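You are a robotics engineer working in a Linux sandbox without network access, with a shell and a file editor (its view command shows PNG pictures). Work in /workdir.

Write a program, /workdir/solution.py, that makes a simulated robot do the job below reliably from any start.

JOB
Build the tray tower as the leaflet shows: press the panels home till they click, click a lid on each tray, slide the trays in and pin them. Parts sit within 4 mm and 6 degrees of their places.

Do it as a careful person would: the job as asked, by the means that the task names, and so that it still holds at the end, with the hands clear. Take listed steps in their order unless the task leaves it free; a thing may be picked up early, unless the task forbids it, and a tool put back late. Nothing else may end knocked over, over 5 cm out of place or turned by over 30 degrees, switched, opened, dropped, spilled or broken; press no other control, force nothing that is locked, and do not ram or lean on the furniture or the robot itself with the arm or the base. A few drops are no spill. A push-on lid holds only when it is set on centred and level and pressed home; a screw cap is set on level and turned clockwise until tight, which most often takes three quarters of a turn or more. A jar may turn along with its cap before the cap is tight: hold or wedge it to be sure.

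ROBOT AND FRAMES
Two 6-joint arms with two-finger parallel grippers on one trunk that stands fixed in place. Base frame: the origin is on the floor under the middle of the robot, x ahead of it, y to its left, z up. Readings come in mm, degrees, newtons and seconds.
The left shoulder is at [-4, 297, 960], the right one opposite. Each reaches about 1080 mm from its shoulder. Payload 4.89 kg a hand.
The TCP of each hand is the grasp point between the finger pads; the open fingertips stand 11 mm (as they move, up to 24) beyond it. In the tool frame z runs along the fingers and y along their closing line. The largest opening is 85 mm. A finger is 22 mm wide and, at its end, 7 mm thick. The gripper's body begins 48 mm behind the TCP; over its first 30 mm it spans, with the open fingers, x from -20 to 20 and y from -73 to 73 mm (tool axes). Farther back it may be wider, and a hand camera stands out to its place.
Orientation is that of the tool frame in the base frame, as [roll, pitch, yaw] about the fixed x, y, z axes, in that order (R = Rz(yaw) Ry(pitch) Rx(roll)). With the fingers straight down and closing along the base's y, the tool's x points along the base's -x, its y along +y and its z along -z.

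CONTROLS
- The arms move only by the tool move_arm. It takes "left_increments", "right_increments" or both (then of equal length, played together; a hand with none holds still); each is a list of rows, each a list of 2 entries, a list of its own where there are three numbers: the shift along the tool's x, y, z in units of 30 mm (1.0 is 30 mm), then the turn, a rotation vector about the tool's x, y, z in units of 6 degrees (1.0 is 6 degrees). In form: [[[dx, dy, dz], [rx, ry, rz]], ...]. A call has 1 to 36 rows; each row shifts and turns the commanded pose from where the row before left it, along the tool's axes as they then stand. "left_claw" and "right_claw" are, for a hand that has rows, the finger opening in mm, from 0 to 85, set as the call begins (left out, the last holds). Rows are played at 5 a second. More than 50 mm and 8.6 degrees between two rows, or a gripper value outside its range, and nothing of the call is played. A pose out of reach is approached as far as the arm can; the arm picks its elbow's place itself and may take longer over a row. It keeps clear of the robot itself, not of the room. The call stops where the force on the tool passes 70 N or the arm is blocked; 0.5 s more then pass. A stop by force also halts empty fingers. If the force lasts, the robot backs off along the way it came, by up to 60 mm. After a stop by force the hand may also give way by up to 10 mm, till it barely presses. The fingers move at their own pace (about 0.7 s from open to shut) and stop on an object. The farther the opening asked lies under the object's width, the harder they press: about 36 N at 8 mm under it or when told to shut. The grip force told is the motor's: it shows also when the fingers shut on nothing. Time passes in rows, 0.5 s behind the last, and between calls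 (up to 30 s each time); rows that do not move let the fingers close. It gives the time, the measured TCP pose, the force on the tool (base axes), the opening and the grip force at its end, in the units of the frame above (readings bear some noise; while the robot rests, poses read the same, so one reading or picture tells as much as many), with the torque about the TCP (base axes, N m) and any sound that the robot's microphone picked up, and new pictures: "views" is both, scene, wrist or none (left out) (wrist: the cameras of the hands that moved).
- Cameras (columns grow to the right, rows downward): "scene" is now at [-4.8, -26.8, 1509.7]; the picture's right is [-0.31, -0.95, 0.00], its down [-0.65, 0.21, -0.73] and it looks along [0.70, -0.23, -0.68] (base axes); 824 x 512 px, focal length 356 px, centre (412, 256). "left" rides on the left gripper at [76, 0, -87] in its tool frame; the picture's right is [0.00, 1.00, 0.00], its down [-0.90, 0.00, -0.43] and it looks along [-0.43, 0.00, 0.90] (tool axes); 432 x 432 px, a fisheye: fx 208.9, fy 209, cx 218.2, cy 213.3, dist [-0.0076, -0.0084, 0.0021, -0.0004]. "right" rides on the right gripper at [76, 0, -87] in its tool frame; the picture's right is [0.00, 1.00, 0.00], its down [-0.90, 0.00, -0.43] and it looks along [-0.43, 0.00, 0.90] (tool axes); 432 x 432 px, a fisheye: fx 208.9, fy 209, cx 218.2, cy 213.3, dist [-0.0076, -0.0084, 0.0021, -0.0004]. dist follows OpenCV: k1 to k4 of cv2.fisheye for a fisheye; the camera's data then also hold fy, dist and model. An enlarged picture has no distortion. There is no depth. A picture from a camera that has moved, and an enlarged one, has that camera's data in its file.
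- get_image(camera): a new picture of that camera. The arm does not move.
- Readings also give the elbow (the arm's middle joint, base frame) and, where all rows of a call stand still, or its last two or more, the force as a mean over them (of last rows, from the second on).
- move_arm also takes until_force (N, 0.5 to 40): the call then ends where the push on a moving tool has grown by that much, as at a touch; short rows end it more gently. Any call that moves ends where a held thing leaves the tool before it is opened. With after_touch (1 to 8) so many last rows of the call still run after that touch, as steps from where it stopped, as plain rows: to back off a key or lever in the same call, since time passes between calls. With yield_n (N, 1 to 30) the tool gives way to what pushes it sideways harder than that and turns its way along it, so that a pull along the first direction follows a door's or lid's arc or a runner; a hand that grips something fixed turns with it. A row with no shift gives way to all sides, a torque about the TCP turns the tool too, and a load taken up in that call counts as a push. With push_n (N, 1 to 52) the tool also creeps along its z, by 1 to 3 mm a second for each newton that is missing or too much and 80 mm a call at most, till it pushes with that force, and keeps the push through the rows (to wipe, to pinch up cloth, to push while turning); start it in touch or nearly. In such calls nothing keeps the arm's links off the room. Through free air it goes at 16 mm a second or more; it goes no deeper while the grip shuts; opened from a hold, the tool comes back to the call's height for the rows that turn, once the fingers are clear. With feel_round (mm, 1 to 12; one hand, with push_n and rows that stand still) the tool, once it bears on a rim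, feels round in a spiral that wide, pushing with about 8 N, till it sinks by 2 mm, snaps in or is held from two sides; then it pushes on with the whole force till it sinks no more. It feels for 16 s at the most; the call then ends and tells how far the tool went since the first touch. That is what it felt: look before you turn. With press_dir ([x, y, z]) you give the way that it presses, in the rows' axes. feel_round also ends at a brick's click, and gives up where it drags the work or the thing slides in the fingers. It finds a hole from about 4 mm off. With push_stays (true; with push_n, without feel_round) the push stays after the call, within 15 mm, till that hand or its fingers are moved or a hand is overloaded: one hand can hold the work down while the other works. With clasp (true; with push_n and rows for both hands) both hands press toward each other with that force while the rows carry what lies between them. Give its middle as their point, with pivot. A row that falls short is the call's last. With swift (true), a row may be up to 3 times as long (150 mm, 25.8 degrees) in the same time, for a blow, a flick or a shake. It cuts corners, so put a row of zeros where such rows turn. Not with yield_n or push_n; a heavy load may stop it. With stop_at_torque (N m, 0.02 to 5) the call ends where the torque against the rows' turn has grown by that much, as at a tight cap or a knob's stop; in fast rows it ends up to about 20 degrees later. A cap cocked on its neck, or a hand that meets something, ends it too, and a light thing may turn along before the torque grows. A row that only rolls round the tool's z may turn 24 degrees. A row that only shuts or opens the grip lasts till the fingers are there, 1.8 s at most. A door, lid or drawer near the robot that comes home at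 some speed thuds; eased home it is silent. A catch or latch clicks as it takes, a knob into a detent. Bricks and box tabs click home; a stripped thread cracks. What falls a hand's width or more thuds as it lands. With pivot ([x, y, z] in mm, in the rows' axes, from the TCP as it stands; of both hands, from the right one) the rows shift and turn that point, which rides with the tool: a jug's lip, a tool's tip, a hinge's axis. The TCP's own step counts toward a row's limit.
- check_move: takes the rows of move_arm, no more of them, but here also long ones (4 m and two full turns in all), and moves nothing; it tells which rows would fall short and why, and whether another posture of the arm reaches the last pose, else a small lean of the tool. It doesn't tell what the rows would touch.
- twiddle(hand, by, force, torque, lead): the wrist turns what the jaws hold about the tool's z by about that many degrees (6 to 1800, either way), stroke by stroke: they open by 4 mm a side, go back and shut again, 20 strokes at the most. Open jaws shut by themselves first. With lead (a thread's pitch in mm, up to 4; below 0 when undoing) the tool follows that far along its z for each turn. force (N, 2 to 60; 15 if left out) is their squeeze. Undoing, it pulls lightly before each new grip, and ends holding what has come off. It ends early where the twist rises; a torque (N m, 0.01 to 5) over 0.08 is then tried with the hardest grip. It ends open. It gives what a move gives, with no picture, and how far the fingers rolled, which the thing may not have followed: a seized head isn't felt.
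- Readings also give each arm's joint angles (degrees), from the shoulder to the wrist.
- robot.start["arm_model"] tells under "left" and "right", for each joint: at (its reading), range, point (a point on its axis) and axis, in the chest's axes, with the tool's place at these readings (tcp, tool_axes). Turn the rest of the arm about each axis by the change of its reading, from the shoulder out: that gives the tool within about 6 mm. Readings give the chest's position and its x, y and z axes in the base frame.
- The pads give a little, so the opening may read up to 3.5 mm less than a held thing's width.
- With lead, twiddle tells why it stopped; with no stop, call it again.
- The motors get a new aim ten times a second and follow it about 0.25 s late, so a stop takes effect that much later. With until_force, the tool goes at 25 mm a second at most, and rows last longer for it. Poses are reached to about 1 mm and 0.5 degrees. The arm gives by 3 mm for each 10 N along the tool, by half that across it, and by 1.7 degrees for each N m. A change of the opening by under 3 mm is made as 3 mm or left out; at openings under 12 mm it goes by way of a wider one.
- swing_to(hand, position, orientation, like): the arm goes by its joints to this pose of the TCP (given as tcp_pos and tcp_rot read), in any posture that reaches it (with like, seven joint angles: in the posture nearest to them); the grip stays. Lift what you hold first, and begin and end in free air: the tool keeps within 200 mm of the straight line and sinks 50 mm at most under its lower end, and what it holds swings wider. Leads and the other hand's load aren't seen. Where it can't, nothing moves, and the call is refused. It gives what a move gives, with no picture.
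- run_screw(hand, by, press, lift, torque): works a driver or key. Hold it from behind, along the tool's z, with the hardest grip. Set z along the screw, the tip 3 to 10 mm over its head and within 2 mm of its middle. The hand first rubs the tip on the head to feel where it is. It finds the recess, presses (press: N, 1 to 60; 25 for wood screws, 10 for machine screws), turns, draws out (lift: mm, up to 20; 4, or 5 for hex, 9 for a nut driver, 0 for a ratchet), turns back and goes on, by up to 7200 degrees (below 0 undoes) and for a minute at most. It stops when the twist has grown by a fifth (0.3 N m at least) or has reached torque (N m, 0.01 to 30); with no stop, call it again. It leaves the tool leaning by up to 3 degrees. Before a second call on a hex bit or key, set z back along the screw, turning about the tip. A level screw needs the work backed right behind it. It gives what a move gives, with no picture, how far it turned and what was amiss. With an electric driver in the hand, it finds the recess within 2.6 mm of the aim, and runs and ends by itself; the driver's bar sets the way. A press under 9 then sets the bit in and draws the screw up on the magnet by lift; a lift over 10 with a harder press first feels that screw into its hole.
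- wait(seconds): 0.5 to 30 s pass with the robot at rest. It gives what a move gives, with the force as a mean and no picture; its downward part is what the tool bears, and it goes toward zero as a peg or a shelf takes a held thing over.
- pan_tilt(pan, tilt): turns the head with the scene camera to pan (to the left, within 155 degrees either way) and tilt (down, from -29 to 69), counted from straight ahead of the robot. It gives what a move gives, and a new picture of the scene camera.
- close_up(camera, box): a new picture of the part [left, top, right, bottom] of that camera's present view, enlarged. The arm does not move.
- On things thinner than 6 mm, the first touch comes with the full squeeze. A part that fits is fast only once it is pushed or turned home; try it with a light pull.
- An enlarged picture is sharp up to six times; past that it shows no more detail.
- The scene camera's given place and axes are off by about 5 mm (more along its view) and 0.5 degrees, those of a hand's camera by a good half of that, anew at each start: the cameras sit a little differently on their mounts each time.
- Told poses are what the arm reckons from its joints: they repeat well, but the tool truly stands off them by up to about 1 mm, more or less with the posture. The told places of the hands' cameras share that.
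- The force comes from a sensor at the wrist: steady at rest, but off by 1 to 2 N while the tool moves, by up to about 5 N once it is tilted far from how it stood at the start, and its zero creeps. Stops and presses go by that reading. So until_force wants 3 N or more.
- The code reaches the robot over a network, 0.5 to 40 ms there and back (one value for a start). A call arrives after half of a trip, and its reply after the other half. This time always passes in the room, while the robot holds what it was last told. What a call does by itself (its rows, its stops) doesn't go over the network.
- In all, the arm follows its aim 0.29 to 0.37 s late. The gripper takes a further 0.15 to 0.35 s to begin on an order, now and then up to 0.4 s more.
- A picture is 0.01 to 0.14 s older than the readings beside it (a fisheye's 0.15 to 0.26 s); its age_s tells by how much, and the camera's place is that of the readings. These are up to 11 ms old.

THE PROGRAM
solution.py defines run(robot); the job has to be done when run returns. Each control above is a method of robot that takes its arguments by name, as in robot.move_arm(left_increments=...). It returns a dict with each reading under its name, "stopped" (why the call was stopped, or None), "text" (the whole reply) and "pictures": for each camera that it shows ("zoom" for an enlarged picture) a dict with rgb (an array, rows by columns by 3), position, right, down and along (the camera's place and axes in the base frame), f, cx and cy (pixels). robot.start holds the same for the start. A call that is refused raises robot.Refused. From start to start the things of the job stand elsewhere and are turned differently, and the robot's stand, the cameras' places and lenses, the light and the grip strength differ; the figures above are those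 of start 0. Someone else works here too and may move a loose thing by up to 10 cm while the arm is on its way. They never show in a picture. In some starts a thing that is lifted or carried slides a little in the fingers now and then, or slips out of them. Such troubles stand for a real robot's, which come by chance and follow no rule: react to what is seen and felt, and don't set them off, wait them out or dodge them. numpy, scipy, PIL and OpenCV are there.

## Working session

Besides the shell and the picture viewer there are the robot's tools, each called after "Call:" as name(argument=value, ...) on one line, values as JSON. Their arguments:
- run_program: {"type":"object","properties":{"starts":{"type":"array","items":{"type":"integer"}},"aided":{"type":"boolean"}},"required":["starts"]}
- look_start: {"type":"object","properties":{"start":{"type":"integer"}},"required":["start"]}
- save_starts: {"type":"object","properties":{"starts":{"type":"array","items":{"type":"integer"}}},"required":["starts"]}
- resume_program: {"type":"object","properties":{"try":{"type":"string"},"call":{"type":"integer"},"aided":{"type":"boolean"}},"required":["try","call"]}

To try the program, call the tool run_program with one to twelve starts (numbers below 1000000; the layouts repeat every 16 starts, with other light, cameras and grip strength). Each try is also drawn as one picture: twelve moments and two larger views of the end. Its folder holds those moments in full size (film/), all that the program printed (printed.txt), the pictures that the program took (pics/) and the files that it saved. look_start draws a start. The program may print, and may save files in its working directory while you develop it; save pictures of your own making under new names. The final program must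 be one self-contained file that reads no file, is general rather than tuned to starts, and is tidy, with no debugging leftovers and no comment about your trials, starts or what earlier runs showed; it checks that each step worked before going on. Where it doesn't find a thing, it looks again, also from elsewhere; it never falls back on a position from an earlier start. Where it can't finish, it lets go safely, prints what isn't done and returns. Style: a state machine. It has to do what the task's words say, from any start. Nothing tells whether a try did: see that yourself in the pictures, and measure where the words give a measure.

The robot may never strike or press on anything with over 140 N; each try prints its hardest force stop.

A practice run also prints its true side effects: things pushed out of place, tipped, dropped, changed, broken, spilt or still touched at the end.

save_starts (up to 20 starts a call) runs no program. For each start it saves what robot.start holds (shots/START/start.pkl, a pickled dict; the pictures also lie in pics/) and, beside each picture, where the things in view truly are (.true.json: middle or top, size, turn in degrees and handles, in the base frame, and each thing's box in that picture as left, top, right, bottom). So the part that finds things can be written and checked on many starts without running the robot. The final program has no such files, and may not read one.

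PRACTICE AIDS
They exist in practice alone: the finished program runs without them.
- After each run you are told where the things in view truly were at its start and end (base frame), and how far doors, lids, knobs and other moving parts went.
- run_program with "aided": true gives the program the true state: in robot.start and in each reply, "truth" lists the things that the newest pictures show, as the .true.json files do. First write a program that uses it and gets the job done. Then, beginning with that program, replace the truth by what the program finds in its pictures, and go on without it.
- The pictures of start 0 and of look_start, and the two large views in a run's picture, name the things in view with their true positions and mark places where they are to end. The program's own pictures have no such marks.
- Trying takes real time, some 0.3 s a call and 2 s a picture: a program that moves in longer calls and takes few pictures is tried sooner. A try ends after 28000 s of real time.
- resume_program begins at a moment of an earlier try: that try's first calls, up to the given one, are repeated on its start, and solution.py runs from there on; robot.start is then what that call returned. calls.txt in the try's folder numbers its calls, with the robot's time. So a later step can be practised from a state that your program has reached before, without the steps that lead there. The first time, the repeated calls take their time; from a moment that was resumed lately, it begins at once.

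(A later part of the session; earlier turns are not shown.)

Call:
run_program(starts=[517,519,520,521,522,523,524,525,526])

```text
start 517: the program ran to its end; ended at 749 s after 455 calls; force stops 0; side effects: none; picture: runs/053_start517/film.png
truly, at the start (base frame, mm): tower base middle [797.0, -143.0, 749.0], turned -90.0 degrees; green drill tray middle [694.0, -458.0, 747.0], turned -86.0 degrees; yellow drill tray middle [629.0, -237.0, 747.0], turned 83.0 degrees; red drill tray middle [692.0, -565.0, 747.0], turned 82.0 degrees; blue drill tray middle [656.0, -375.0, 747.0], turned -88.0 degrees; locking pin middle [611.0, 64.0, 815.0], turned -106.0 degrees; teal tower side middle [891.0, 140.0, 822.0], turned -97.0 degrees; tower back middle [881.0, 58.0, 822.0], turned -97.0 degrees; purple tower side middle [871.0, -23.0, 822.0], turned -97.0 degrees; tower top middle [638.0, -109.0, 754.0], turned -151.0 degrees; tray lid middle [986.0, -352.0, 747.0], turned 126.0 degrees; tray lid middle [868.0, -245.0, 747.0], turned -89.0 degrees; tray lid middle [870.0, -497.0, 747.0], turned -146.0 degrees; tray lid middle [827.0, -355.0, 747.0], turned -113.0 degrees; pin block middle [611.0, 64.0, 762.0], turned -106.0 degrees
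truly, at the end (base frame, mm): tower base middle [806.0, -142.0, 749.0], turned -90.0 degrees; green drill tray middle [802.0, -142.0, 769.0], turned -90.0 degrees; yellow drill tray middle [801.0, -142.0, 801.0], turned -90.0 degrees; red drill tray middle [801.0, -141.0, 833.0], turned -90.0 degrees; blue drill tray middle [802.0, -142.0, 865.0], turned -91.0 degrees; locking pin middle [755.0, -140.0, 818.0], turned 90.0 degrees; teal tower side middle [816.0, -114.0, 822.0], turned -90.0 degrees; tower back middle [864.0, -143.0, 822.0], turned -90.0 degrees; purple tower side middle [816.0, -171.0, 822.0], turned -90.0 degrees; tower top middle [820.0, -142.0, 904.0], turned -90.0 degrees; tray lid middle [817.0, -142.0, 781.0], turned 90.0 degrees; tray lid middle [816.0, -141.0, 845.0], turned -90.0 degrees; tray lid middle [817.0, -142.0, 877.0], turned -91.0 degrees; tray lid middle [816.0, -142.0, 813.0], turned -90.0 degrees
The tray tower is built and pinned.

start 519: the program ran to its end; ended at 740 s after 477 calls; force stops 0; side effects: none; picture: runs/053_start519/film.png
truly, at the start (base frame, mm): tower base middle [749.0, -136.0, 749.0], turned -95.0 degrees; green drill tray middle [670.0, -446.0, 747.0], turned -91.0 degrees; yellow drill tray middle [684.0, -264.0, 747.0], turned -70.0 degrees; red drill tray middle [563.0, -534.0, 747.0], turned -92.0 degrees; blue drill tray middle [629.0, -363.0, 747.0], turned 90.0 degrees; locking pin middle [664.0, 158.0, 815.0], turned -103.0 degrees; teal tower side middle [778.0, 165.0, 822.0], turned -86.0 degrees; tower back middle [783.0, 83.0, 822.0], turned -86.0 degrees; purple tower side middle [788.0, 0.0, 822.0], turned -86.0 degrees; tower top middle [595.0,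 15.0, 754.0], turned 44.0 degrees; tray lid middle [811.0, -444.0, 747.0], turned -94.0 degrees; tray lid middle [853.0, -265.0, 747.0], turned -179.0 degrees; tray lid middle [953.0, -532.0, 747.0], turned 90.0 degrees; tray lid middle [908.0, -395.0, 747.0], turned -2.0 degrees; pin block middle [664.0, 158.0, 762.0], turned -103.0 degrees; panel rack middle [783.0, 83.0, 749.0], turned -86.0 degrees
truly, at the end (base frame, mm): tower base middle [758.0, -135.0, 749.0], turned -95.0 degrees; green drill tray middle [754.0, -133.0, 769.0], turned -95.0 degrees; yellow drill tray middle [754.0, -134.0, 801.0], turned -95.0 degrees; red drill tray middle [754.0, -134.0, 833.0], turned -95.0 degrees; blue drill tray middle [754.0, -135.0, 865.0], turned -96.0 degrees; locking pin middle [707.0, -129.0, 818.0], turned 84.0 degrees; teal tower side middle [771.0, -107.0, 822.0], turned -95.0 degrees; tower back middle [816.0, -140.0, 822.0], turned -95.0 degrees; purple tower side middle [765.0, -164.0, 822.0], turned -96.0 degrees; tower top middle [772.0, -136.0, 904.0], turned -96.0 degrees; tray lid middle [769.0, -135.0, 781.0], turned -95.0 degrees; tray lid middle [769.0, -136.0, 813.0], turned -95.0 degrees; tray lid middle [769.0, -136.0, 877.0], turned -96.0 degrees; tray lid middle [769.0, -135.0, 845.0], turned -95.0 degrees
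The tray tower is built and pinned.

start 520: the program ran to its end; ended at 884 s after 546 calls; force stops 0; side effects: none; picture: runs/053_start520/film.png
truly, at the start (base frame, mm): tower base middle [823.0, -122.0, 749.0], turned 87.0 degrees; green drill tray middle [656.0, -430.0, 747.0], turned -89.0 degrees; yellow drill tray middle [618.0, -249.0, 747.0], turned 74.0 degrees; red drill tray middle [649.0, -530.0, 747.0], turned 61.0 degrees; blue drill tray middle [638.0, -354.0, 747.0], turned -90.0 degrees; locking pin middle [613.0, 85.0, 815.0], turned -88.0 degrees; teal tower side middle [835.0, 154.0, 822.0], turned -89.0 degrees; tower back middle [836.0, 71.0, 822.0], turned -89.0 degrees; purple tower side middle [836.0, -11.0, 822.0], turned -89.0 degrees; tower top middle [629.0, -83.0, 754.0], turned -164.0 degrees; tray lid middle [914.0, -417.0, 747.0], turned -95.0 degrees; tray lid middle [801.0, -249.0, 747.0], turned -80.0 degrees; tray lid middle [976.0, -521.0, 747.0], turned -30.0 degrees; tray lid middle [795.0, -359.0, 747.0], turned -68.0 degrees; pin block middle [613.0, 85.0, 762.0], turned -88.0 degrees
truly, at the end (base frame, mm): tower base middle [827.0, -117.0, 749.0], turned -90.0 degrees; green drill tray middle [824.0, -116.0, 769.0], turned -90.0 degrees; yellow drill tray middle [823.0, -117.0, 801.0], turned -90.0 degrees; red drill tray middle [824.0, -117.0, 833.0], turned -90.0 degrees; blue drill tray middle [824.0, -117.0, 865.0], turned -90.0 degrees; locking pin middle [777.0, -118.0, 818.0], turned 90.0 degrees; teal tower side middle [837.0, -89.0, 822.0], turned -90.0 degrees; tower back middle [886.0, -117.0, 822.0], turned -90.0 degrees; purple tower side middle [837.0, -146.0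, 822.0], turned -90.0 degrees; tower top middle [842.0, -117.0, 904.0], turned -90.0 degrees; tray lid middle [839.0, -116.0, 781.0], turned -90.0 degrees; tray lid middle [839.0, -116.0, 845.0], turned -90.0 degrees; tray lid middle [839.0, -117.0, 877.0], turned -90.0 degrees; tray lid middle [838.0, -117.0, 813.0], turned 89.0 degrees
press: the lid 1 does not click home
The tray tower is built and pinned.

start 521: the program ran to its end; ended at 844 s after 543 calls; force stops 0; side effects: none; picture: runs/053_start521/film.png
truly, at the start (base frame, mm): tower base middle [819.0, -205.0, 749.0], turned 19.0 degrees; green drill tray middle [747.0, -448.0, 747.0], turned -89.0 degrees; yellow drill tray middle [678.0, -215.0, 747.0], turned 8.0 degrees; red drill tray middle [605.0, -446.0, 747.0], turned -105.0 degrees; blue drill tray middle [630.0, -341.0, 747.0], turned -113.0 degrees; locking pin middle [611.0, 106.0, 815.0], turned -107.0 degrees; teal tower side middle [811.0, 110.0, 822.0], turned -103.0 degrees; tower back middle [792.0, 30.0, 822.0], turned -103.0 degrees; purple tower side middle [773.0, -51.0, 822.0], turned -103.0 degrees; tower top middle [593.0, -28.0, 754.0], turned -23.0 degrees; tray lid middle [954.0, -541.0, 747.0], turned 3.0 degrees; tray lid middle [573.0, -165.0, 747.0], turned 90.0 degrees; tray lid middle [864.0, -540.0, 747.0], turned -174.0 degrees; tray lid middle [826.0, -351.0, 747.0], turned -88.0 degrees; pin block middle [611.0, 106.0, 762.0], turned -107.0 degrees; panel rack middle [792.0, 30.0, 749.0], turned -103.0 degrees
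truly, at the end (base frame, mm): tower base middle [824.0, -206.0, 749.0], turned -90.0 degrees; green drill tray middle [820.0, -205.0, 769.0], turned -90.0 degrees; yellow drill tray middle [820.0, -205.0, 801.0], turned -90.0 degrees; red drill tray middle [820.0, -205.0, 833.0], turned -91.0 degrees; blue drill tray middle [819.0, -205.0, 865.0], turned -91.0 degrees; locking pin middle [771.0, -204.0, 818.0], turned 90.0 degrees; teal tower side middle [835.0, -177.0, 822.0], turned -90.0 degrees; tower back middle [883.0, -206.0, 822.0], turned -90.0 degrees; purple tower side middle [834.0, -234.0, 822.0], turned -90.0 degrees; tower top middle [839.0, -205.0, 904.0], turned -90.0 degrees; tray lid middle [834.0, -205.0, 877.0], turned 89.0 degrees; tray lid middle [835.0, -205.0, 781.0], turned 90.0 degrees; tray lid middle [835.0, -205.0, 845.0], turned -91.0 degrees; tray lid middle [835.0, -205.0, 813.0], turned -90.0 degrees
search: cannot find: back, purple, teal
The tray tower is built and pinned.

start 522: the program ran to its end; ended at 804 s after 498 calls; force stops 0; side effects: none; picture: runs/053_start522/film.png
truly, at the start (base frame, mm): tower base middle [814.0, -170.0, 749.0], turned 7.0 degrees; green drill tray middle [684.0, -442.0, 747.0], turned -91.0 degrees; yellow drill tray middle [567.0, -221.0, 747.0], turned 96.0 degrees; red drill tray middle [590.0, -538.0, 747.0], turned -119.0 degrees; blue drill tray middle [654.0, -331.0, 747.0], turned 4.0 degrees; locking pin middle [670.0, 142.0, 815.0], turned -66.0 degrees; teal tower side middle [832.0, 155.0, 822.0], turned -102.0 degrees; tower back middle [814.0, 75.0, 822.0], turned -102.0 degrees; purple tower side middle [796.0, -6.0, 822.0], turned -102.0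 degrees; tower top middle [590.0, 10.0, 754.0], turned -100.0 degrees; tray lid middle [868.0, -392.0, 747.0], turned -14.0 degrees; tray lid middle [748.0, -334.0, 747.0], turned -78.0 degrees; tray lid middle [884.0, -502.0, 747.0], turned -102.0 degrees; tray lid middle [654.0, -122.0, 747.0], turned 153.0 degrees; pin block middle [670.0, 142.0, 762.0], turned -66.0 degrees; panel rack middle [814.0, 75.0, 749.0], turned -102.0 degrees
truly, at the end (base frame, mm): tower base middle [821.0, -172.0, 749.0], turned -91.0 degrees; green drill tray middle [817.0, -171.0, 769.0], turned -90.0 degrees; yellow drill tray middle [817.0, -172.0, 801.0], turned -91.0 degrees; red drill tray middle [817.0, -172.0, 833.0], turned -91.0 degrees; blue drill tray middle [817.0, -172.0, 865.0], turned -91.0 degrees; locking pin middle [769.0, -171.0, 818.0], turned -91.0 degrees; teal tower side middle [832.0, -143.0, 822.0], turned -91.0 degrees; tower back middle [880.0, -173.0, 822.0], turned -90.0 degrees; purple tower side middle [831.0, -200.0, 822.0], turned -91.0 degrees; tower top middle [836.0, -172.0, 904.0], turned -91.0 degrees; tray lid middle [832.0, -173.0, 845.0], turned -91.0 degrees; tray lid middle [832.0, -171.0, 781.0], turned -90.0 degrees; tray lid middle [832.0, -172.0, 877.0], turned -90.0 degrees; tray lid middle [832.0, -172.0, 813.0], turned -91.0 degrees
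The tray tower is built and pinned.

start 523: the program ran to its end; ended at 896 s after 626 calls; force stops 0; side effects: none; picture: runs/053_start523/film.png
truly, at the start (base frame, mm): tower base middle [773.0, -217.0, 749.0], turned -75.0 degrees; green drill tray middle [675.0, -535.0, 747.0], turned -104.0 degrees; yellow drill tray middle [852.0, -349.0, 747.0], turned 101.0 degrees; red drill tray middle [720.0, -654.0, 747.0], turned 64.0 degrees; blue drill tray middle [684.0, -406.0, 747.0], turned 9.0 degrees; locking pin middle [624.0, 49.0, 815.0], turned -52.0 degrees; teal tower side middle [797.0, 78.0, 822.0], turned -77.0 degrees; tower back middle [816.0, -2.0, 822.0], turned -77.0 degrees; purple tower side middle [835.0, -83.0, 822.0], turned -77.0 degrees; tower top middle [603.0, -102.0, 754.0], turned -158.0 degrees; tray lid middle [824.0, -524.0, 747.0], turned -86.0 degrees; tray lid middle [575.0, -301.0, 747.0], turned 85.0 degrees; tray lid middle [968.0, -532.0, 747.0], turned 8.0 degrees; tray lid middle [878.0, -429.0, 747.0], turned -91.0 degrees; pin block middle [624.0, 49.0, 762.0], turned -52.0 degrees; panel rack middle [816.0, -2.0, 749.0], turned -77.0 degrees
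truly, at the end (base frame, mm): tower base middle [777.0, -215.0, 749.0], turned -76.0 degrees; green drill tray middle [773.0, -216.0, 769.0], turned -75.0 degrees; yellow drill tray middle [773.0, -216.0, 801.0], turned -75.0 degrees; red drill tray middle [773.0, -216.0, 833.0], turned -75.0 degrees; blue drill tray middle [773.0, -216.0, 865.0], turned -75.0 degrees; locking pin middle [727.0, -227.0, 818.0], turned 75.0 degrees; teal tower side middle [779.0, -185.0, 822.0], turned -76.0 degrees; tower back middle [833.0, -201.0, 822.0], turned -75.0 degrees; purple tower side middle [793.0, -240.0, 822.0], turned -75.0 degrees; tower top middle [790.0, -212.0, 904.0], turned -76.0 degrees; tray lid middle [788.0, -212.0, 845.0], turned 105.0 degrees; tray lid middle [787.0, -212.0, 813.0], turned 105.0 degrees; tray lid middle [788.0, -212.0, 877.0], turned 105.0 degrees; tray lid middle [787.0, -212.0, 781.0], turned -75.0 degrees
pick: the green does not come up
press: the lid 2 does not click home
press: the lid 2 does not click home
press: the lid 2 does not click home
press: the lid 2 does not click home
press: the lid 2 does not click home
The tray tower is built and pinned.

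start 524: the program ran to its end; ended at 827 s after 528 calls; force stops 0; side effects: none; picture: runs/053_start524/film.png
truly, at the start (base frame, mm): tower base middle [786.0, -127.0, 749.0], turned -76.0 degrees; green drill tray middle [754.0, -422.0, 747.0], turned -91.0 degrees; yellow drill tray middle [679.0, -255.0, 747.0], turned 90.0 degrees; red drill tray middle [795.0, -514.0, 747.0], turned -75.0 degrees; blue drill tray middle [767.0, -333.0, 747.0], turned -85.0 degrees; locking pin middle [701.0, 119.0, 815.0], turned -76.0 degrees; teal tower side middle [839.0, 179.0, 822.0], turned -82.0 degrees; tower back middle [850.0, 97.0, 822.0], turned -82.0 degrees; purple tower side middle [862.0, 15.0, 822.0], turned -82.0 degrees; tower top middle [626.0, -30.0, 754.0], turned -86.0 degrees; tray lid middle [990.0, -505.0, 747.0], turned 2.0 degrees; tray lid middle [899.0, -257.0, 747.0], turned -105.0 degrees; tray lid middle [635.0, -412.0, 747.0], turned 170.0 degrees; tray lid middle [912.0, -359.0, 747.0], turned -10.0 degrees; pin block middle [701.0, 119.0, 762.0], turned -76.0 degrees; panel rack middle [850.0, 97.0, 749.0], turned -82.0 degrees
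truly, at the end (base frame, mm): tower base middle [792.0, -124.0, 749.0], turned -75.0 degrees; green drill tray middle [787.0, -125.0, 769.0], turned -75.0 degrees; yellow drill tray middle [788.0, -125.0, 801.0], turned -75.0 degrees; red drill tray middle [788.0, -126.0, 833.0], turned -75.0 degrees; blue drill tray middle [788.0, -125.0, 865.0], turned -75.0 degrees; locking pin middle [743.0, -138.0, 818.0], turned -165.0 degrees; teal tower side middle [794.0, -94.0, 822.0], turned -76.0 degrees; tower back middle [848.0, -110.0, 822.0], turned -76.0 degrees; purple tower side middle [808.0, -150.0, 822.0], turned -75.0 degrees; tower top middle [806.0, -120.0, 904.0], turned -76.0 degrees; tray lid middle [803.0, -122.0, 877.0], turned 104.0 degrees; tray lid middle [802.0, -121.0, 813.0], turned -75.0 degrees; tray lid middle [803.0, -122.0, 845.0], turned 104.0 degrees; tray lid middle [802.0, -121.0, 781.0], turned -76.0 degrees
check: the lid 3 is not where it was
The tray tower is built and pinned.

start 525: the program ran to its end; ended at 1148 s after 680 calls; force stops 0; side effects: none; picture: runs/053_start525/film.png
truly, at the start (base frame, mm): tower base middle [717.0, -252.0, 749.0], turned -93.0 degrees; green drill tray middle [601.0, -532.0, 747.0], turned 95.0 degrees; yellow drill tray middle [697.0, -362.0, 747.0], turned -93.0 degrees; red drill tray middle [635.0, -628.0, 747.0], turned 77.0 degrees; blue drill tray middle [660.0, -445.0, 747.0], turned -92.0 degrees; locking pin middle [644.0, 31.0, 815.0], turned -85.0 degrees; teal tower side middle [817.0, 28.0, 822.0], turned -90.0 degrees; tower back middle [817.0, -55.0, 822.0], turned -90.0 degrees; purple tower side middle [816.0, -137.0, 822.0], turned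 -90.0 degrees; tower top middle [639.0, -79.0, 754.0], turned 113.0 degrees; tray lid middle [811.0, -491.0, 747.0], turned -111.0 degrees; tray lid middle [843.0, -396.0, 747.0], turned -89.0 degrees; tray lid middle [812.0, -591.0, 747.0], turned -64.0 degrees; tray lid middle [569.0, -344.0, 747.0], turned 33.0 degrees; pin block middle [643.0, 31.0, 762.0], turned -85.0 degrees; panel rack middle [817.0, -55.0, 749.0], turned -90.0 degrees
truly, at the end (base frame, mm): tower base middle [727.0, -253.0, 749.0], turned -92.0 degrees; green drill tray middle [723.0, -253.0, 769.0], turned -92.0 degrees; yellow drill tray middle [723.0, -253.0, 801.0], turned -92.0 degrees; red drill tray middle [723.0, -253.0, 833.0], turned -92.0 degrees; blue drill tray middle [723.0, -252.0, 865.0], turned -92.0 degrees; locking pin middle [674.0, -250.0, 818.0], turned 94.0 degrees; teal tower side middle [738.0, -225.0, 822.0], turned -92.0 degrees; tower back middle [785.0, -255.0, 822.0], turned -92.0 degrees; purple tower side middle [736.0, -282.0, 822.0], turned -92.0 degrees; tower top middle [741.0, -253.0, 904.0], turned -92.0 degrees; tray lid middle [738.0, -254.0, 813.0], turned 88.0 degrees; tray lid middle [738.0, -254.0, 781.0], turned -92.0 degrees; tray lid middle [738.0, -253.0, 845.0], turned 88.0 degrees; tray lid middle [738.0, -253.0, 877.0], turned -92.0 degrees
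carry: the right hand was stopped on its way: stopped in row 21 (right hand): the held thing left the tool; the commanded pose is now the measured one
press: the lid 1 does not click home
pick: the lid 4 is not where it was
The tray tower is built and pinned.

start 526: the program ran to its end; ended at 678 s after 446 calls; force stops 0; side effects: none; picture: runs/053_start526/film.png
truly, at the start (base frame, mm): tower base middle [694.0, -191.0, 749.0], turned -100.0 degrees; green drill tray middle [585.0, -503.0, 747.0], turned -86.0 degrees; yellow drill tray middle [667.0, -315.0, 747.0], turned -90.0 degrees; red drill tray middle [626.0, -579.0, 747.0], turned -89.0 degrees; blue drill tray middle [616.0, -402.0, 747.0], turned 105.0 degrees; locking pin middle [650.0, 102.0, 815.0], turned -54.0 degrees; teal tower side middle [785.0, 125.0, 822.0], turned -81.0 degrees; tower back middle [799.0, 44.0, 822.0], turned -81.0 degrees; purple tower side middle [812.0, -38.0, 822.0], turned -81.0 degrees; tower top middle [625.0, -21.0, 754.0], turned -78.0 degrees; tray lid middle [809.0, -487.0, 747.0], turned -81.0 degrees; tray lid middle [845.0, -309.0, 747.0], turned -92.0 degrees; tray lid middle [769.0, -583.0, 747.0], turned -76.0 degrees; tray lid middle [771.0, -396.0, 747.0], turned -79.0 degrees; pin block middle [650.0, 102.0, 762.0], turned -54.0 degrees; panel rack middle [799.0, 44.0, 749.0], turned -81.0 degrees
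truly, at the end (base frame, mm): tower base middle [698.0, -187.0, 749.0], turned -100.0 degrees; green drill tray middle [693.0, -186.0, 769.0], turned -99.0 degrees; yellow drill tray middle [694.0, -186.0, 801.0], turned -99.0 degrees; red drill tray middle [693.0, -187.0, 833.0], turned -99.0 degrees; blue drill tray middle [694.0, -187.0, 865.0], turned -99.0 degrees; locking pin middle [646.0, -180.0, 818.0], turned 50.0 degrees; teal tower side middle [712.0, -161.0, 822.0], turned -100.0 degrees; tower back middle [755.0, -197.0, 822.0], turned -100.0 degrees; purple tower side middle [703.0, -217.0, 822.0], turned -100.0 degrees; tower top middle [712.0, -189.0, 904.0], turned -100.0 degrees; tray lid middle [708.0, -190.0, 845.0], turned -100.0 degrees; tray lid middle [708.0, -188.0, 781.0], turned -99.0 degrees; tray lid middle [708.0, -189.0, 877.0], turned 81.0 degrees; tray lid middle [709.0, -189.0, 813.0], turned 81.0 degrees
pick: the teal does not come up
carry: the right hand was stopped on its way: stopped in row 10 (right hand): the held thing left the tool; the commanded pose is now the measured one
The tray tower is built and pinned.
```

Call:
run_program(starts=[527,528,529,530,531,532,534,543,545,549])

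```text
start 527: the program ran to its end; ended at 838 s after 520 calls; force stops 0; side effects: none; picture: runs/054_start527/film.png
truly, at the start (base frame, mm): tower base middle [693.0, 564.0, 749.0], turned -42.0 degrees; green drill tray middle [815.0, 270.0, 747.0], turned -45.0 degrees; yellow drill tray middle [674.0, 319.0, 747.0], turned -1.0 degrees; red drill tray middle [818.0, 146.0, 747.0], turned 142.0 degrees; blue drill tray middle [1038.0, 433.0, 747.0], turned 50.0 degrees; locking pin middle [392.0, 578.0, 815.0], turned -79.0 degrees; teal tower side middle [480.0, 791.0, 822.0], turned -30.0 degrees; tower back middle [552.0, 750.0, 822.0], turned -30.0 degrees; purple tower side middle [624.0, 710.0, 822.0], turned -30.0 degrees; tower top middle [498.0, 499.0, 754.0], turned 113.0 degrees; tray lid middle [873.0, 413.0, 747.0], turned -62.0 degrees; tray lid middle [774.0, 451.0, 747.0], turned -55.0 degrees; tray lid middle [940.0, 271.0, 747.0], turned -18.0 degrees; tray lid middle [599.0, 422.0, 747.0], turned -5.0 degrees; pin block middle [392.0, 578.0, 762.0], turned -79.0 degrees; panel rack middle [552.0, 750.0, 749.0], turned -30.0 degrees
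truly, at the end (base frame, mm): tower base middle [694.0, 564.0, 749.0], turned -42.0 degrees; green drill tray middle [691.0, 560.0, 769.0], turned -42.0 degrees; yellow drill tray middle [692.0, 560.0, 801.0], turned -42.0 degrees; red drill tray middle [691.0, 560.0, 833.0], turned -42.0 degrees; blue drill tray middle [691.0, 561.0, 865.0], turned -41.0 degrees; locking pin middle [661.0, 524.0, 818.0], turned 49.0 degrees; teal tower side middle [680.0, 590.0, 822.0], turned -42.0 degrees; tower back middle [733.0, 607.0, 822.0], turned -42.0 degrees; purple tower side middle [722.0, 552.0, 822.0], turned -42.0 degrees; tower top middle [704.0, 574.0, 904.0], turned -42.0 degrees; tray lid middle [701.0, 572.0, 877.0], turned -41.0 degrees; tray lid middle [701.0, 572.0, 781.0], turned 138.0 degrees; tray lid middle [701.0, 571.0, 845.0], turned 138.0 degrees; tray lid middle [702.0, 571.0, 813.0], turned 138.0 degrees
check: the red tray stands out of the tower
The tray tower is built and pinned.

start 528: the program ran to its end; ended at 861 s after 521 calls; force stops 0; side effects: none; picture: runs/054_start528/film.png
truly, at the start (base frame, mm): tower base middle [738.0, -205.0, 749.0], turned 90.0 degrees; green drill tray middle [726.0, -479.0, 747.0], turned -80.0 degrees; yellow drill tray middle [698.0, -318.0, 747.0], turned -88.0 degrees; red drill tray middle [711.0, -582.0, 747.0], turned 95.0 degrees; blue drill tray middle [724.0, -393.0, 747.0], turned -87.0 degrees; locking pin middle [689.0, 86.0, 815.0], turned -82.0 degrees; teal tower side middle [848.0, 133.0, 822.0], turned -85.0 degrees; tower back middle [855.0, 51.0, 822.0], turned -85.0 degrees; purple tower side middle [862.0, -31.0, 822.0], turned -85.0 degrees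; tower top middle [702.0, -75.0, 754.0], turned 76.0 degrees; tray lid middle [1006.0, -549.0, 747.0], turned -2.0 degrees; tray lid middle [894.0, -189.0, 747.0], turned -97.0 degrees; tray lid middle [918.0, -520.0, 747.0], turned 163.0 degrees; tray lid middle [900.0, -315.0, 747.0], turned -114.0 degrees; pin block middle [689.0, 86.0, 762.0], turned -82.0 degrees; panel rack middle [855.0, 51.0, 749.0], turned -85.0 degrees
truly, at the end (base frame, mm): tower base middle [742.0, -203.0, 749.0], turned -90.0 degrees; green drill tray middle [738.0, -203.0, 769.0], turned -90.0 degrees; yellow drill tray middle [738.0, -203.0, 801.0], turned -90.0 degrees; red drill tray middle [738.0, -203.0, 833.0], turned -90.0 degrees; blue drill tray middle [738.0, -204.0, 865.0], turned -90.0 degrees; locking pin middle [690.0, -204.0, 818.0], turned -91.0 degrees; teal tower side middle [752.0, -175.0, 822.0], turned -90.0 degrees; tower back middle [801.0, -203.0, 822.0], turned -90.0 degrees; purple tower side middle [752.0, -232.0, 822.0], turned -90.0 degrees; tower top middle [757.0, -203.0, 904.0], turned -90.0 degrees; tray lid middle [753.0, -204.0, 877.0], turned 90.0 degrees; tray lid middle [753.0, -203.0, 813.0], turned -90.0 degrees; tray lid middle [753.0, -203.0, 845.0], turned -90.0 degrees; tray lid middle [753.0, -203.0, 781.0], turned 90.0 degrees
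carry: the right hand was stopped on its way: stopped in row 5 (right hand): the held thing left the tool; the commanded pose is now the measured one
carry: the right hand was stopped on its way: stopped in row 18 (right hand): the held thing left the tool; the commanded pose is now the measured one
check: the lid 3 is not where it was
The tray tower is built and pinned.

start 529: the program ran to its end; ended at 662 s after 432 calls; force stops 0; side effects: none; picture: runs/054_start529/film.png
truly, at the start (base frame, mm): tower base middle [639.0, 518.0, 749.0], turned -39.0 degrees; green drill tray middle [752.0, 204.0, 747.0], turned -53.0 degrees; yellow drill tray middle [606.0, 316.0, 747.0], turned 149.0 degrees; red drill tray middle [786.0, 77.0, 747.0], turned -31.0 degrees; blue drill tray middle [698.0, 286.0, 747.0], turned -41.0 degrees; locking pin middle [349.0, 574.0, 815.0], turned -17.0 degrees; teal tower side middle [447.0, 773.0, 822.0], turned -53.0 degrees; tower back middle [496.0, 707.0, 822.0], turned -53.0 degrees; purple tower side middle [546.0, 641.0, 822.0], turned -53.0 degrees; tower top middle [459.0, 407.0, 754.0], turned -49.0 degrees; tray lid middle [894.0, 333.0, 747.0], turned -29.0 degrees; tray lid middle [738.0, 452.0, 747.0], turned -38.0 degrees; tray lid middle [980.0, 287.0, 747.0], turned 138.0 degrees; tray lid middle [807.0, 398.0, 747.0], turned -49.0 degrees; pin block middle [349.0, 574.0, 762.0], turned -17.0 degrees; panel rack middle [496.0, 707.0, 749.0], turned -53.0 degrees
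truly, at the end (base frame, mm): tower base middle [638.0, 520.0, 749.0], turned -39.0 degrees; green drill tray middle [636.0, 517.0, 769.0], turned -39.0 degrees; yellow drill tray middle [635.0, 518.0, 801.0], turned -39.0 degrees; red drill tray middle [635.0, 518.0, 833.0], turned -39.0 degrees; blue drill tray middle [635.0, 518.0, 865.0], turned -39.0 degrees; locking pin middle [606.0, 480.0, 818.0], turned 141.0 degrees; teal tower side middle [622.0, 546.0, 822.0], turned -39.0 degrees; tower back middle [675.0, 566.0, 822.0], turned -39.0 degrees; purple tower side middle [666.0, 510.0, 822.0], turned -39.0 degrees; tower top middle [647.0, 532.0, 904.0], turned -39.0 degrees; tray lid middle [645.0, 530.0, 813.0], turned 141.0 degrees; tray lid middle [645.0, 530.0, 877.0], turned -39.0 degrees; tray lid middle [645.0, 530.0, 845.0], turned 141.0 degrees; tray lid middle [646.0, 529.0, 781.0], turned -39.0 degrees
The tray tower is built and pinned.

start 530: the program ran to its end; ended at 791 s after 491 calls; force stops 0; side effects: none; picture: runs/054_start530/film.png
truly, at the start (base frame, mm): tower base middle [773.0, -150.0, 749.0], turned -83.0 degrees; green drill tray middle [602.0, -421.0, 747.0], turned -89.0 degrees; yellow drill tray middle [574.0, -188.0, 747.0], turned 65.0 degrees; red drill tray middle [609.0, -509.0, 747.0], turned -91.0 degrees; blue drill tray middle [585.0, -344.0, 747.0], turned -84.0 degrees; locking pin middle [576.0, 126.0, 815.0], turned -109.0 degrees; teal tower side middle [764.0, 157.0, 822.0], turned -76.0 degrees; tower back middle [785.0, 77.0, 822.0], turned -76.0 degrees; purple tower side middle [805.0, -3.0, 822.0], turned -76.0 degrees; tower top middle [633.0, 22.0, 754.0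], turned 93.0 degrees; tray lid middle [753.0, -428.0, 747.0], turned 8.0 degrees; tray lid middle [822.0, -301.0, 747.0], turned -106.0 degrees; tray lid middle [886.0, -514.0, 747.0], turned -180.0 degrees; tray lid middle [874.0, -404.0, 747.0], turned 108.0 degrees; pin block middle [576.0, 126.0, 762.0], turned -109.0 degrees; panel rack middle [785.0, 77.0, 749.0], turned -76.0 degrees
truly, at the end (base frame, mm): tower base middle [775.0, -150.0, 749.0], turned -84.0 degrees; green drill tray middle [770.0, -151.0, 769.0], turned -84.0 degrees; yellow drill tray middle [771.0, -151.0, 801.0], turned -84.0 degrees; red drill tray middle [770.0, -151.0, 833.0], turned -84.0 degrees; blue drill tray middle [771.0, -151.0, 865.0], turned -84.0 degrees; locking pin middle [724.0, -155.0, 818.0], turned 16.0 degrees; teal tower side middle [781.0, -121.0, 822.0], turned -84.0 degrees; tower back middle [833.0, -144.0, 822.0], turned -83.0 degrees; purple tower side middle [788.0, -178.0, 822.0], turned -83.0 degrees; tower top middle [789.0, -149.0, 904.0], turned -83.0 degrees; tray lid middle [784.0, -149.0, 845.0], turned 96.0 degrees; tray lid middle [786.0, -149.0, 813.0], turned -83.0 degrees; tray lid middle [786.0, -149.0, 877.0], turned -84.0 degrees; tray lid middle [785.0, -149.0, 781.0], turned 96.0 degrees
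carry: the right hand was stopped on its way: stopped in row 7 (right hand): the held thing left the tool; the commanded pose is now the measured one
pick: the green does not come up
pick: the lid 3 is not held as it should be
slide: the red tray catches in the tower
carry: the right hand was stopped on its way: stopped in row 7 (right hand): the held thing left the tool; the commanded pose is now the measured one
The tray tower is built and pinned.

start 531: the program ran to its end; ended at 709 s after 337 calls; force stops 0; side effects: tower purple is still touched; picture: runs/054_start531/film.png
truly, at the start (base frame, mm): tower base middle [748.0, -346.0, 749.0], turned -84.0 degrees; green drill tray middle [613.0, -580.0, 747.0], turned -86.0 degrees; yellow drill tray middle [583.0, -417.0, 747.0], turned -15.0 degrees; red drill tray middle [701.0, -729.0, 747.0], turned -74.0 degrees; blue drill tray middle [554.0, -700.0, 747.0], turned -9.0 degrees; locking pin middle [689.0, -82.0, 815.0], turned -62.0 degrees; teal tower side middle [808.0, -63.0, 822.0], turned -82.0 degrees; tower back middle [819.0, -145.0, 822.0], turned -82.0 degrees; purple tower side middle [830.0, -227.0, 822.0], turned -82.0 degrees; tower top middle [582.0, -188.0, 754.0], turned 6.0 degrees; tray lid middle [830.0, -553.0, 747.0], turned -69.0 degrees; tray lid middle [832.0, -461.0, 747.0], turned -85.0 degrees; tray lid middle [842.0, -681.0, 747.0], turned -60.0 degrees; tray lid middle [691.0, -470.0, 747.0], turned -79.0 degrees; pin block middle [689.0, -82.0, 762.0], turned -62.0 degrees; panel rack middle [819.0, -145.0, 749.0], turned -82.0 degrees
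truly, at the end (base frame, mm): tower base middle [792.0, -247.0, 759.0], turned -80.0 degrees; green drill tray middle [613.0, -580.0, 747.0], turned -86.0 degrees; yellow drill tray middle [583.0, -417.0, 747.0], turned -15.0 degrees; red drill tray middle [701.0, -729.0, 747.0], turned -74.0 degrees; blue drill tray middle [554.0, -700.0, 747.0], turned -9.0 degrees; locking pin middle [689.0, -82.0, 815.0], turned -62.0 degrees; teal tower side middle [803.0, -7.0, 822.0], turned -82.0 degrees; tower back middle [852.0, -250.0, 832.0], turned -80.0 degrees; purple tower side middle [790.0, -276.0, 1011.0], turned -80.0 degrees; tower top middle [579.0, -188.0, 754.0], turned 7.0 degrees; tray lid middle [831.0, -557.0, 747.0], turned -69.0 degrees; tray lid middle [832.0, -458.0, 747.0], turned -86.0 degrees; tray lid middle [842.0, -681.0, 747.0], turned -60.0 degrees; tray lid middle [691.0, -470.0, 747.0], turned -79.0 degrees; leaflet middle [1023.0, -395.0, 873.0], turned -87.0 degrees; panel rack middle [815.0, -88.0, 749.0], turned -81.0 degrees
carry: the right hand was stopped on its way: stopped in row 16 (right hand): the held thing left the tool; the commanded pose is now the measured one
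pick: the back does not come up
pick: the right hand was stopped on its way: stopped in row 8 (right hand): the held thing left the tool; the commanded pose is now the measured one
pick: the rack is not where it was
pick: the base is not where it was
carry: the base is not where it was
search: cannot find: base
search: cannot find: base
search: cannot find: base
search: cannot find: base
search: cannot find: base
search: cannot find: base
search: cannot find: base
search: cannot find: base
search: cannot find: base
search: cannot find: base
search: cannot find: base
search: cannot find: base
search: cannot find: base
search: cannot find: base
search: cannot find: base
search: cannot find: base
search: cannot find: base
search: cannot find: base
finish: there is no place to put the purple down
finish: there is no place to put the purple down
finish: there is no place to put the purple down
Not done: purple, teal, top, green, yellow, red, blue, pin

start 532: the program ran to its end; ended at 1471 s after 819 calls; force stops 0; side effects: none; picture: runs/054_start532/film.png
truly, at the start (base frame, mm): tower base middle [748.0, -193.0, 749.0], turned -82.0 degrees; green drill tray middle [667.0, -485.0, 747.0], turned -90.0 degrees; yellow drill tray middle [580.0, -274.0, 747.0], turned 76.0 degrees; red drill tray middle [595.0, -568.0, 747.0], turned 94.0 degrees; blue drill tray middle [616.0, -405.0, 747.0], turned -98.0 degrees; locking pin middle [656.0, 82.0, 815.0], turned -71.0 degrees; teal tower side middle [805.0, 99.0, 822.0], turned -79.0 degrees; tower back middle [820.0, 18.0, 822.0], turned -79.0 degrees; purple tower side middle [835.0, -63.0, 822.0], turned -79.0 degrees; tower top middle [654.0, -47.0, 754.0], turned 111.0 degrees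; tray lid middle [864.0, -476.0, 747.0], turned -92.0 degrees; tray lid middle [742.0, -313.0, 747.0], turned -87.0 degrees; tray lid middle [818.0, -567.0, 747.0], turned -124.0 degrees; tray lid middle [889.0, -401.0, 747.0], turned -86.0 degrees; pin block middle [656.0, 82.0, 762.0], turned -71.0 degrees; panel rack middle [820.0, 18.0, 749.0], turned -79.0 degrees
truly, at the end (base frame, mm): tower base middle [753.0, -193.0, 749.0], turned -82.0 degrees; green drill tray middle [749.0, -193.0, 769.0], turned -82.0 degrees; yellow drill tray middle [749.0, -193.0, 801.0], turned -82.0 degrees; red drill tray middle [749.0, -193.0, 833.0], turned -82.0 degrees; blue drill tray middle [749.0, -194.0, 865.0], turned -82.0 degrees; locking pin middle [674.0, -47.0, 746.0], turned -70.0 degrees; teal tower side middle [759.0, -163.0, 822.0], turned -82.0 degrees; tower back middle [811.0, -185.0, 822.0], turned -82.0 degrees; purple tower side middle [767.0, -220.0, 822.0], turned -82.0 degrees; tower top middle [767.0, -191.0, 904.0], turned -82.0 degrees; tray lid middle [764.0, -191.0, 845.0], turned 98.0 degrees; tray lid middle [764.0, -190.0, 781.0], turned 98.0 degrees; tray lid middle [764.0, -192.0, 877.0], turned -82.0 degrees; tray lid middle [764.0, -191.0, 813.0], turned -82.0 degrees
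carry: the right hand was stopped on its way: stopped in row 15 (right hand): the held thing left the tool; the commanded pose is now the measured one
search: cannot find: pin
search: cannot find: pin
search: cannot find: pin
search: cannot find: pin
search: cannot find: pin
search: cannot find: pin
search: cannot find: pin
search: cannot find: pin
search: cannot find: pin
search: cannot find: pin
search: cannot find: pin
search: cannot find: pin
search: cannot find: pin
search: cannot find: pin
search: cannot find: pin
search: cannot find: pin
search: cannot find: pin
search: cannot find: pin
search: cannot find: pin
search: cannot find: pin
search: cannot find: pin
Not done: pin

start 534: the program ran to its end; ended at 648 s after 428 calls; force stops 0; side effects: none; picture: runs/054_start534/film.png
truly, at the start (base frame, mm): tower base middle [823.0, -223.0, 749.0], turned -109.0 degrees; green drill tray middle [729.0, -535.0, 747.0], turned -90.0 degrees; yellow drill tray middle [638.0, -321.0, 747.0], turned 134.0 degrees; red drill tray middle [700.0, -637.0, 747.0], turned -87.0 degrees; blue drill tray middle [678.0, -445.0, 747.0], turned 81.0 degrees; locking pin middle [690.0, 30.0, 815.0], turned -63.0 degrees; teal tower side middle [867.0, 79.0, 822.0], turned -93.0 degrees; tower back middle [864.0, -3.0, 822.0], turned -93.0 degrees; purple tower side middle [860.0, -86.0, 822.0], turned -93.0 degrees; tower top middle [639.0, -96.0, 754.0], turned -108.0 degrees; tray lid middle [898.0, -532.0, 747.0], turned -94.0 degrees; tray lid middle [795.0, -361.0, 747.0], turned 97.0 degrees; tray lid middle [913.0, -624.0, 747.0], turned -105.0 degrees; tray lid middle [815.0, -450.0, 747.0], turned -86.0 degrees; battery middle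 [862.0, 547.0, 770.0], turned -90.0 degrees; battery middle [862.0, 506.0, 770.0], turned -90.0 degrees
truly, at the end (base frame, mm): tower base middle [831.0, -225.0, 749.0], turned -109.0 degrees; green drill tray middle [827.0, -224.0, 769.0], turned -109.0 degrees; yellow drill tray middle [827.0, -223.0, 801.0], turned -109.0 degrees; red drill tray middle [826.0, -224.0, 833.0], turned -109.0 degrees; blue drill tray middle [827.0, -224.0, 865.0], turned -109.0 degrees; locking pin middle [781.0, -209.0, 818.0], turned -109.0 degrees; teal tower side middle [849.0, -201.0, 822.0], turned -109.0 degrees; tower back middle [886.0, -244.0, 822.0], turned -109.0 degrees; purple tower side middle [831.0, -255.0, 822.0], turned -109.0 degrees; tower top middle [844.0, -230.0, 904.0], turned -109.0 degrees; tray lid middle [841.0, -229.0, 781.0], turned -109.0 degrees; tray lid middle [840.0, -229.0, 845.0], turned -109.0 degrees; tray lid middle [841.0, -229.0, 877.0], turned 71.0 degrees; tray lid middle [842.0, -228.0, 813.0], turned -109.0 degrees
The tray tower is built and pinned.

start 543: the program ran to its end; ended at 735 s after 480 calls; force stops 0; side effects: none; picture: runs/054_start543/film.png
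truly, at the start (base frame, mm): tower base middle [693.0, 564.0, 749.0], turned -42.0 degrees; green drill tray middle [815.0, 270.0, 747.0], turned -45.0 degrees; yellow drill tray middle [674.0, 319.0, 747.0], turned -1.0 degrees; red drill tray middle [818.0, 146.0, 747.0], turned 142.0 degrees; blue drill tray middle [1038.0, 433.0, 747.0], turned 50.0 degrees; locking pin middle [392.0, 578.0, 815.0], turned -79.0 degrees; teal tower side middle [480.0, 791.0, 822.0], turned -30.0 degrees; tower back middle [552.0, 750.0, 822.0], turned -30.0 degrees; purple tower side middle [624.0, 710.0, 822.0], turned -30.0 degrees; tower top middle [498.0, 499.0, 754.0], turned 113.0 degrees; tray lid middle [873.0, 413.0, 747.0], turned -62.0 degrees; tray lid middle [774.0, 451.0, 747.0], turned -55.0 degrees; tray lid middle [940.0, 271.0, 747.0], turned -18.0 degrees; tray lid middle [599.0, 422.0, 747.0], turned -5.0 degrees; pin block middle [392.0, 578.0, 762.0], turned -79.0 degrees; roof knob middle [268.0, 1022.0, 770.0], turned -45.0 degrees
truly, at the end (base frame, mm): tower base middle [693.0, 565.0, 749.0], turned -42.0 degrees; green drill tray middle [690.0, 563.0, 769.0], turned -42.0 degrees; yellow drill tray middle [690.0, 563.0, 801.0], turned -42.0 degrees; red drill tray middle [691.0, 563.0, 833.0], turned -42.0 degrees; blue drill tray middle [690.0, 561.0, 865.0], turned -42.0 degrees; locking pin middle [657.0, 527.0, 818.0], turned 41.0 degrees; teal tower side middle [679.0, 592.0, 822.0], turned -42.0 degrees; tower back middle [732.0, 609.0, 822.0], turned -42.0 degrees; purple tower side middle [721.0, 554.0, 822.0], turned -42.0 degrees; tower top middle [703.0, 576.0, 904.0], turned -42.0 degrees; tray lid middle [700.0, 574.0, 781.0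], turned 138.0 degrees; tray lid middle [700.0, 572.0, 877.0], turned 138.0 degrees; tray lid middle [701.0, 574.0, 845.0], turned 138.0 degrees; tray lid middle [700.0, 574.0, 813.0], turned 138.0 degrees
The tray tower is built and pinned.

start 545: the program ran to its end; ended at 657 s after 426 calls; force stops 0; side effects: none; picture: runs/054_start545/film.png
truly, at the start (base frame, mm): tower base middle [639.0, 518.0, 749.0], turned -39.0 degrees; green drill tray middle [752.0, 204.0, 747.0], turned -53.0 degrees; yellow drill tray middle [606.0, 316.0, 747.0], turned 149.0 degrees; red drill tray middle [786.0, 77.0, 747.0], turned -31.0 degrees; blue drill tray middle [698.0, 286.0, 747.0], turned -41.0 degrees; locking pin middle [349.0, 574.0, 815.0], turned -17.0 degrees; teal tower side middle [447.0, 773.0, 822.0], turned -53.0 degrees; tower back middle [496.0, 707.0, 822.0], turned -53.0 degrees; purple tower side middle [546.0, 641.0, 822.0], turned -53.0 degrees; tower top middle [459.0, 407.0, 754.0], turned -49.0 degrees; tray lid middle [894.0, 333.0, 747.0], turned -29.0 degrees; tray lid middle [738.0, 452.0, 747.0], turned -38.0 degrees; tray lid middle [980.0, 287.0, 747.0], turned 138.0 degrees; tray lid middle [807.0, 398.0, 747.0], turned -49.0 degrees; pin block middle [349.0, 574.0, 762.0], turned -17.0 degrees; roof knob middle [233.0, 986.0, 770.0], turned -45.0 degrees
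truly, at the end (base frame, mm): tower base middle [641.0, 522.0, 749.0], turned -39.0 degrees; green drill tray middle [638.0, 520.0, 769.0], turned -40.0 degrees; yellow drill tray middle [639.0, 518.0, 801.0], turned -40.0 degrees; red drill tray middle [639.0, 519.0, 833.0], turned -40.0 degrees; blue drill tray middle [638.0, 519.0, 865.0], turned -40.0 degrees; locking pin middle [607.0, 483.0, 818.0], turned -39.0 degrees; teal tower side middle [626.0, 548.0, 822.0], turned -40.0 degrees; tower back middle [679.0, 567.0, 822.0], turned -39.0 degrees; purple tower side middle [670.0, 512.0, 822.0], turned -39.0 degrees; tower top middle [650.0, 533.0, 904.0], turned -39.0 degrees; tray lid middle [648.0, 531.0, 781.0], turned 140.0 degrees; tray lid middle [648.0, 531.0, 877.0], turned 140.0 degrees; tray lid middle [648.0, 530.0, 845.0], turned 140.0 degrees; tray lid middle [649.0, 530.0, 813.0], turned -40.0 degrees
The tray tower is built and pinned.

start 549: the program ran to its end; ended at 764 s after 480 calls; force stops 0; side effects: none; picture: runs/054_start549/film.png
truly, at the start (base frame, mm): tower base middle [797.0, -143.0, 749.0], turned -90.0 degrees; green drill tray middle [694.0, -458.0, 747.0], turned -86.0 degrees; yellow drill tray middle [629.0, -237.0, 747.0], turned 83.0 degrees; red drill tray middle [692.0, -565.0, 747.0], turned 82.0 degrees; blue drill tray middle [656.0, -375.0, 747.0], turned -88.0 degrees; locking pin middle [611.0, 64.0, 815.0], turned -106.0 degrees; teal tower side middle [891.0, 140.0, 822.0], turned -97.0 degrees; tower back middle [881.0, 58.0, 822.0], turned -97.0 degrees; purple tower side middle [871.0, -23.0, 822.0], turned -97.0 degrees; tower top middle [638.0, -109.0, 754.0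], turned -151.0 degrees; tray lid middle [986.0, -352.0, 747.0], turned 126.0 degrees; tray lid middle [868.0, -245.0, 747.0], turned -89.0 degrees; tray lid middle [870.0, -497.0, 747.0], turned -146.0 degrees; tray lid middle [827.0, -355.0, 747.0], turned -113.0 degrees; pin block middle [611.0, 64.0, 762.0], turned -106.0 degrees; panel rack middle [881.0, 58.0, 749.0], turned -97.0 degrees
truly, at the end (base frame, mm): tower base middle [806.0, -143.0, 749.0], turned -90.0 degrees; green drill tray middle [802.0, -143.0, 769.0], turned -90.0 degrees; yellow drill tray middle [802.0, -144.0, 801.0], turned -90.0 degrees; red drill tray middle [802.0, -142.0, 833.0], turned -90.0 degrees; blue drill tray middle [802.0, -143.0, 865.0], turned -91.0 degrees; locking pin middle [755.0, -143.0, 818.0], turned 90.0 degrees; teal tower side middle [816.0, -114.0, 822.0], turned -90.0 degrees; tower back middle [864.0, -143.0, 822.0], turned -90.0 degrees; purple tower side middle [816.0, -171.0, 822.0], turned -90.0 degrees; tower top middle [820.0, -143.0, 904.0], turned -90.0 degrees; tray lid middle [817.0, -143.0, 781.0], turned 90.0 degrees; tray lid middle [817.0, -142.0, 845.0], turned -90.0 degrees; tray lid middle [817.0, -143.0, 877.0], turned -90.0 degrees; tray lid middle [817.0, -144.0, 813.0], turned -90.0 degrees
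pick: the top is not held as it should be
The tray tower is built and pinned.
```

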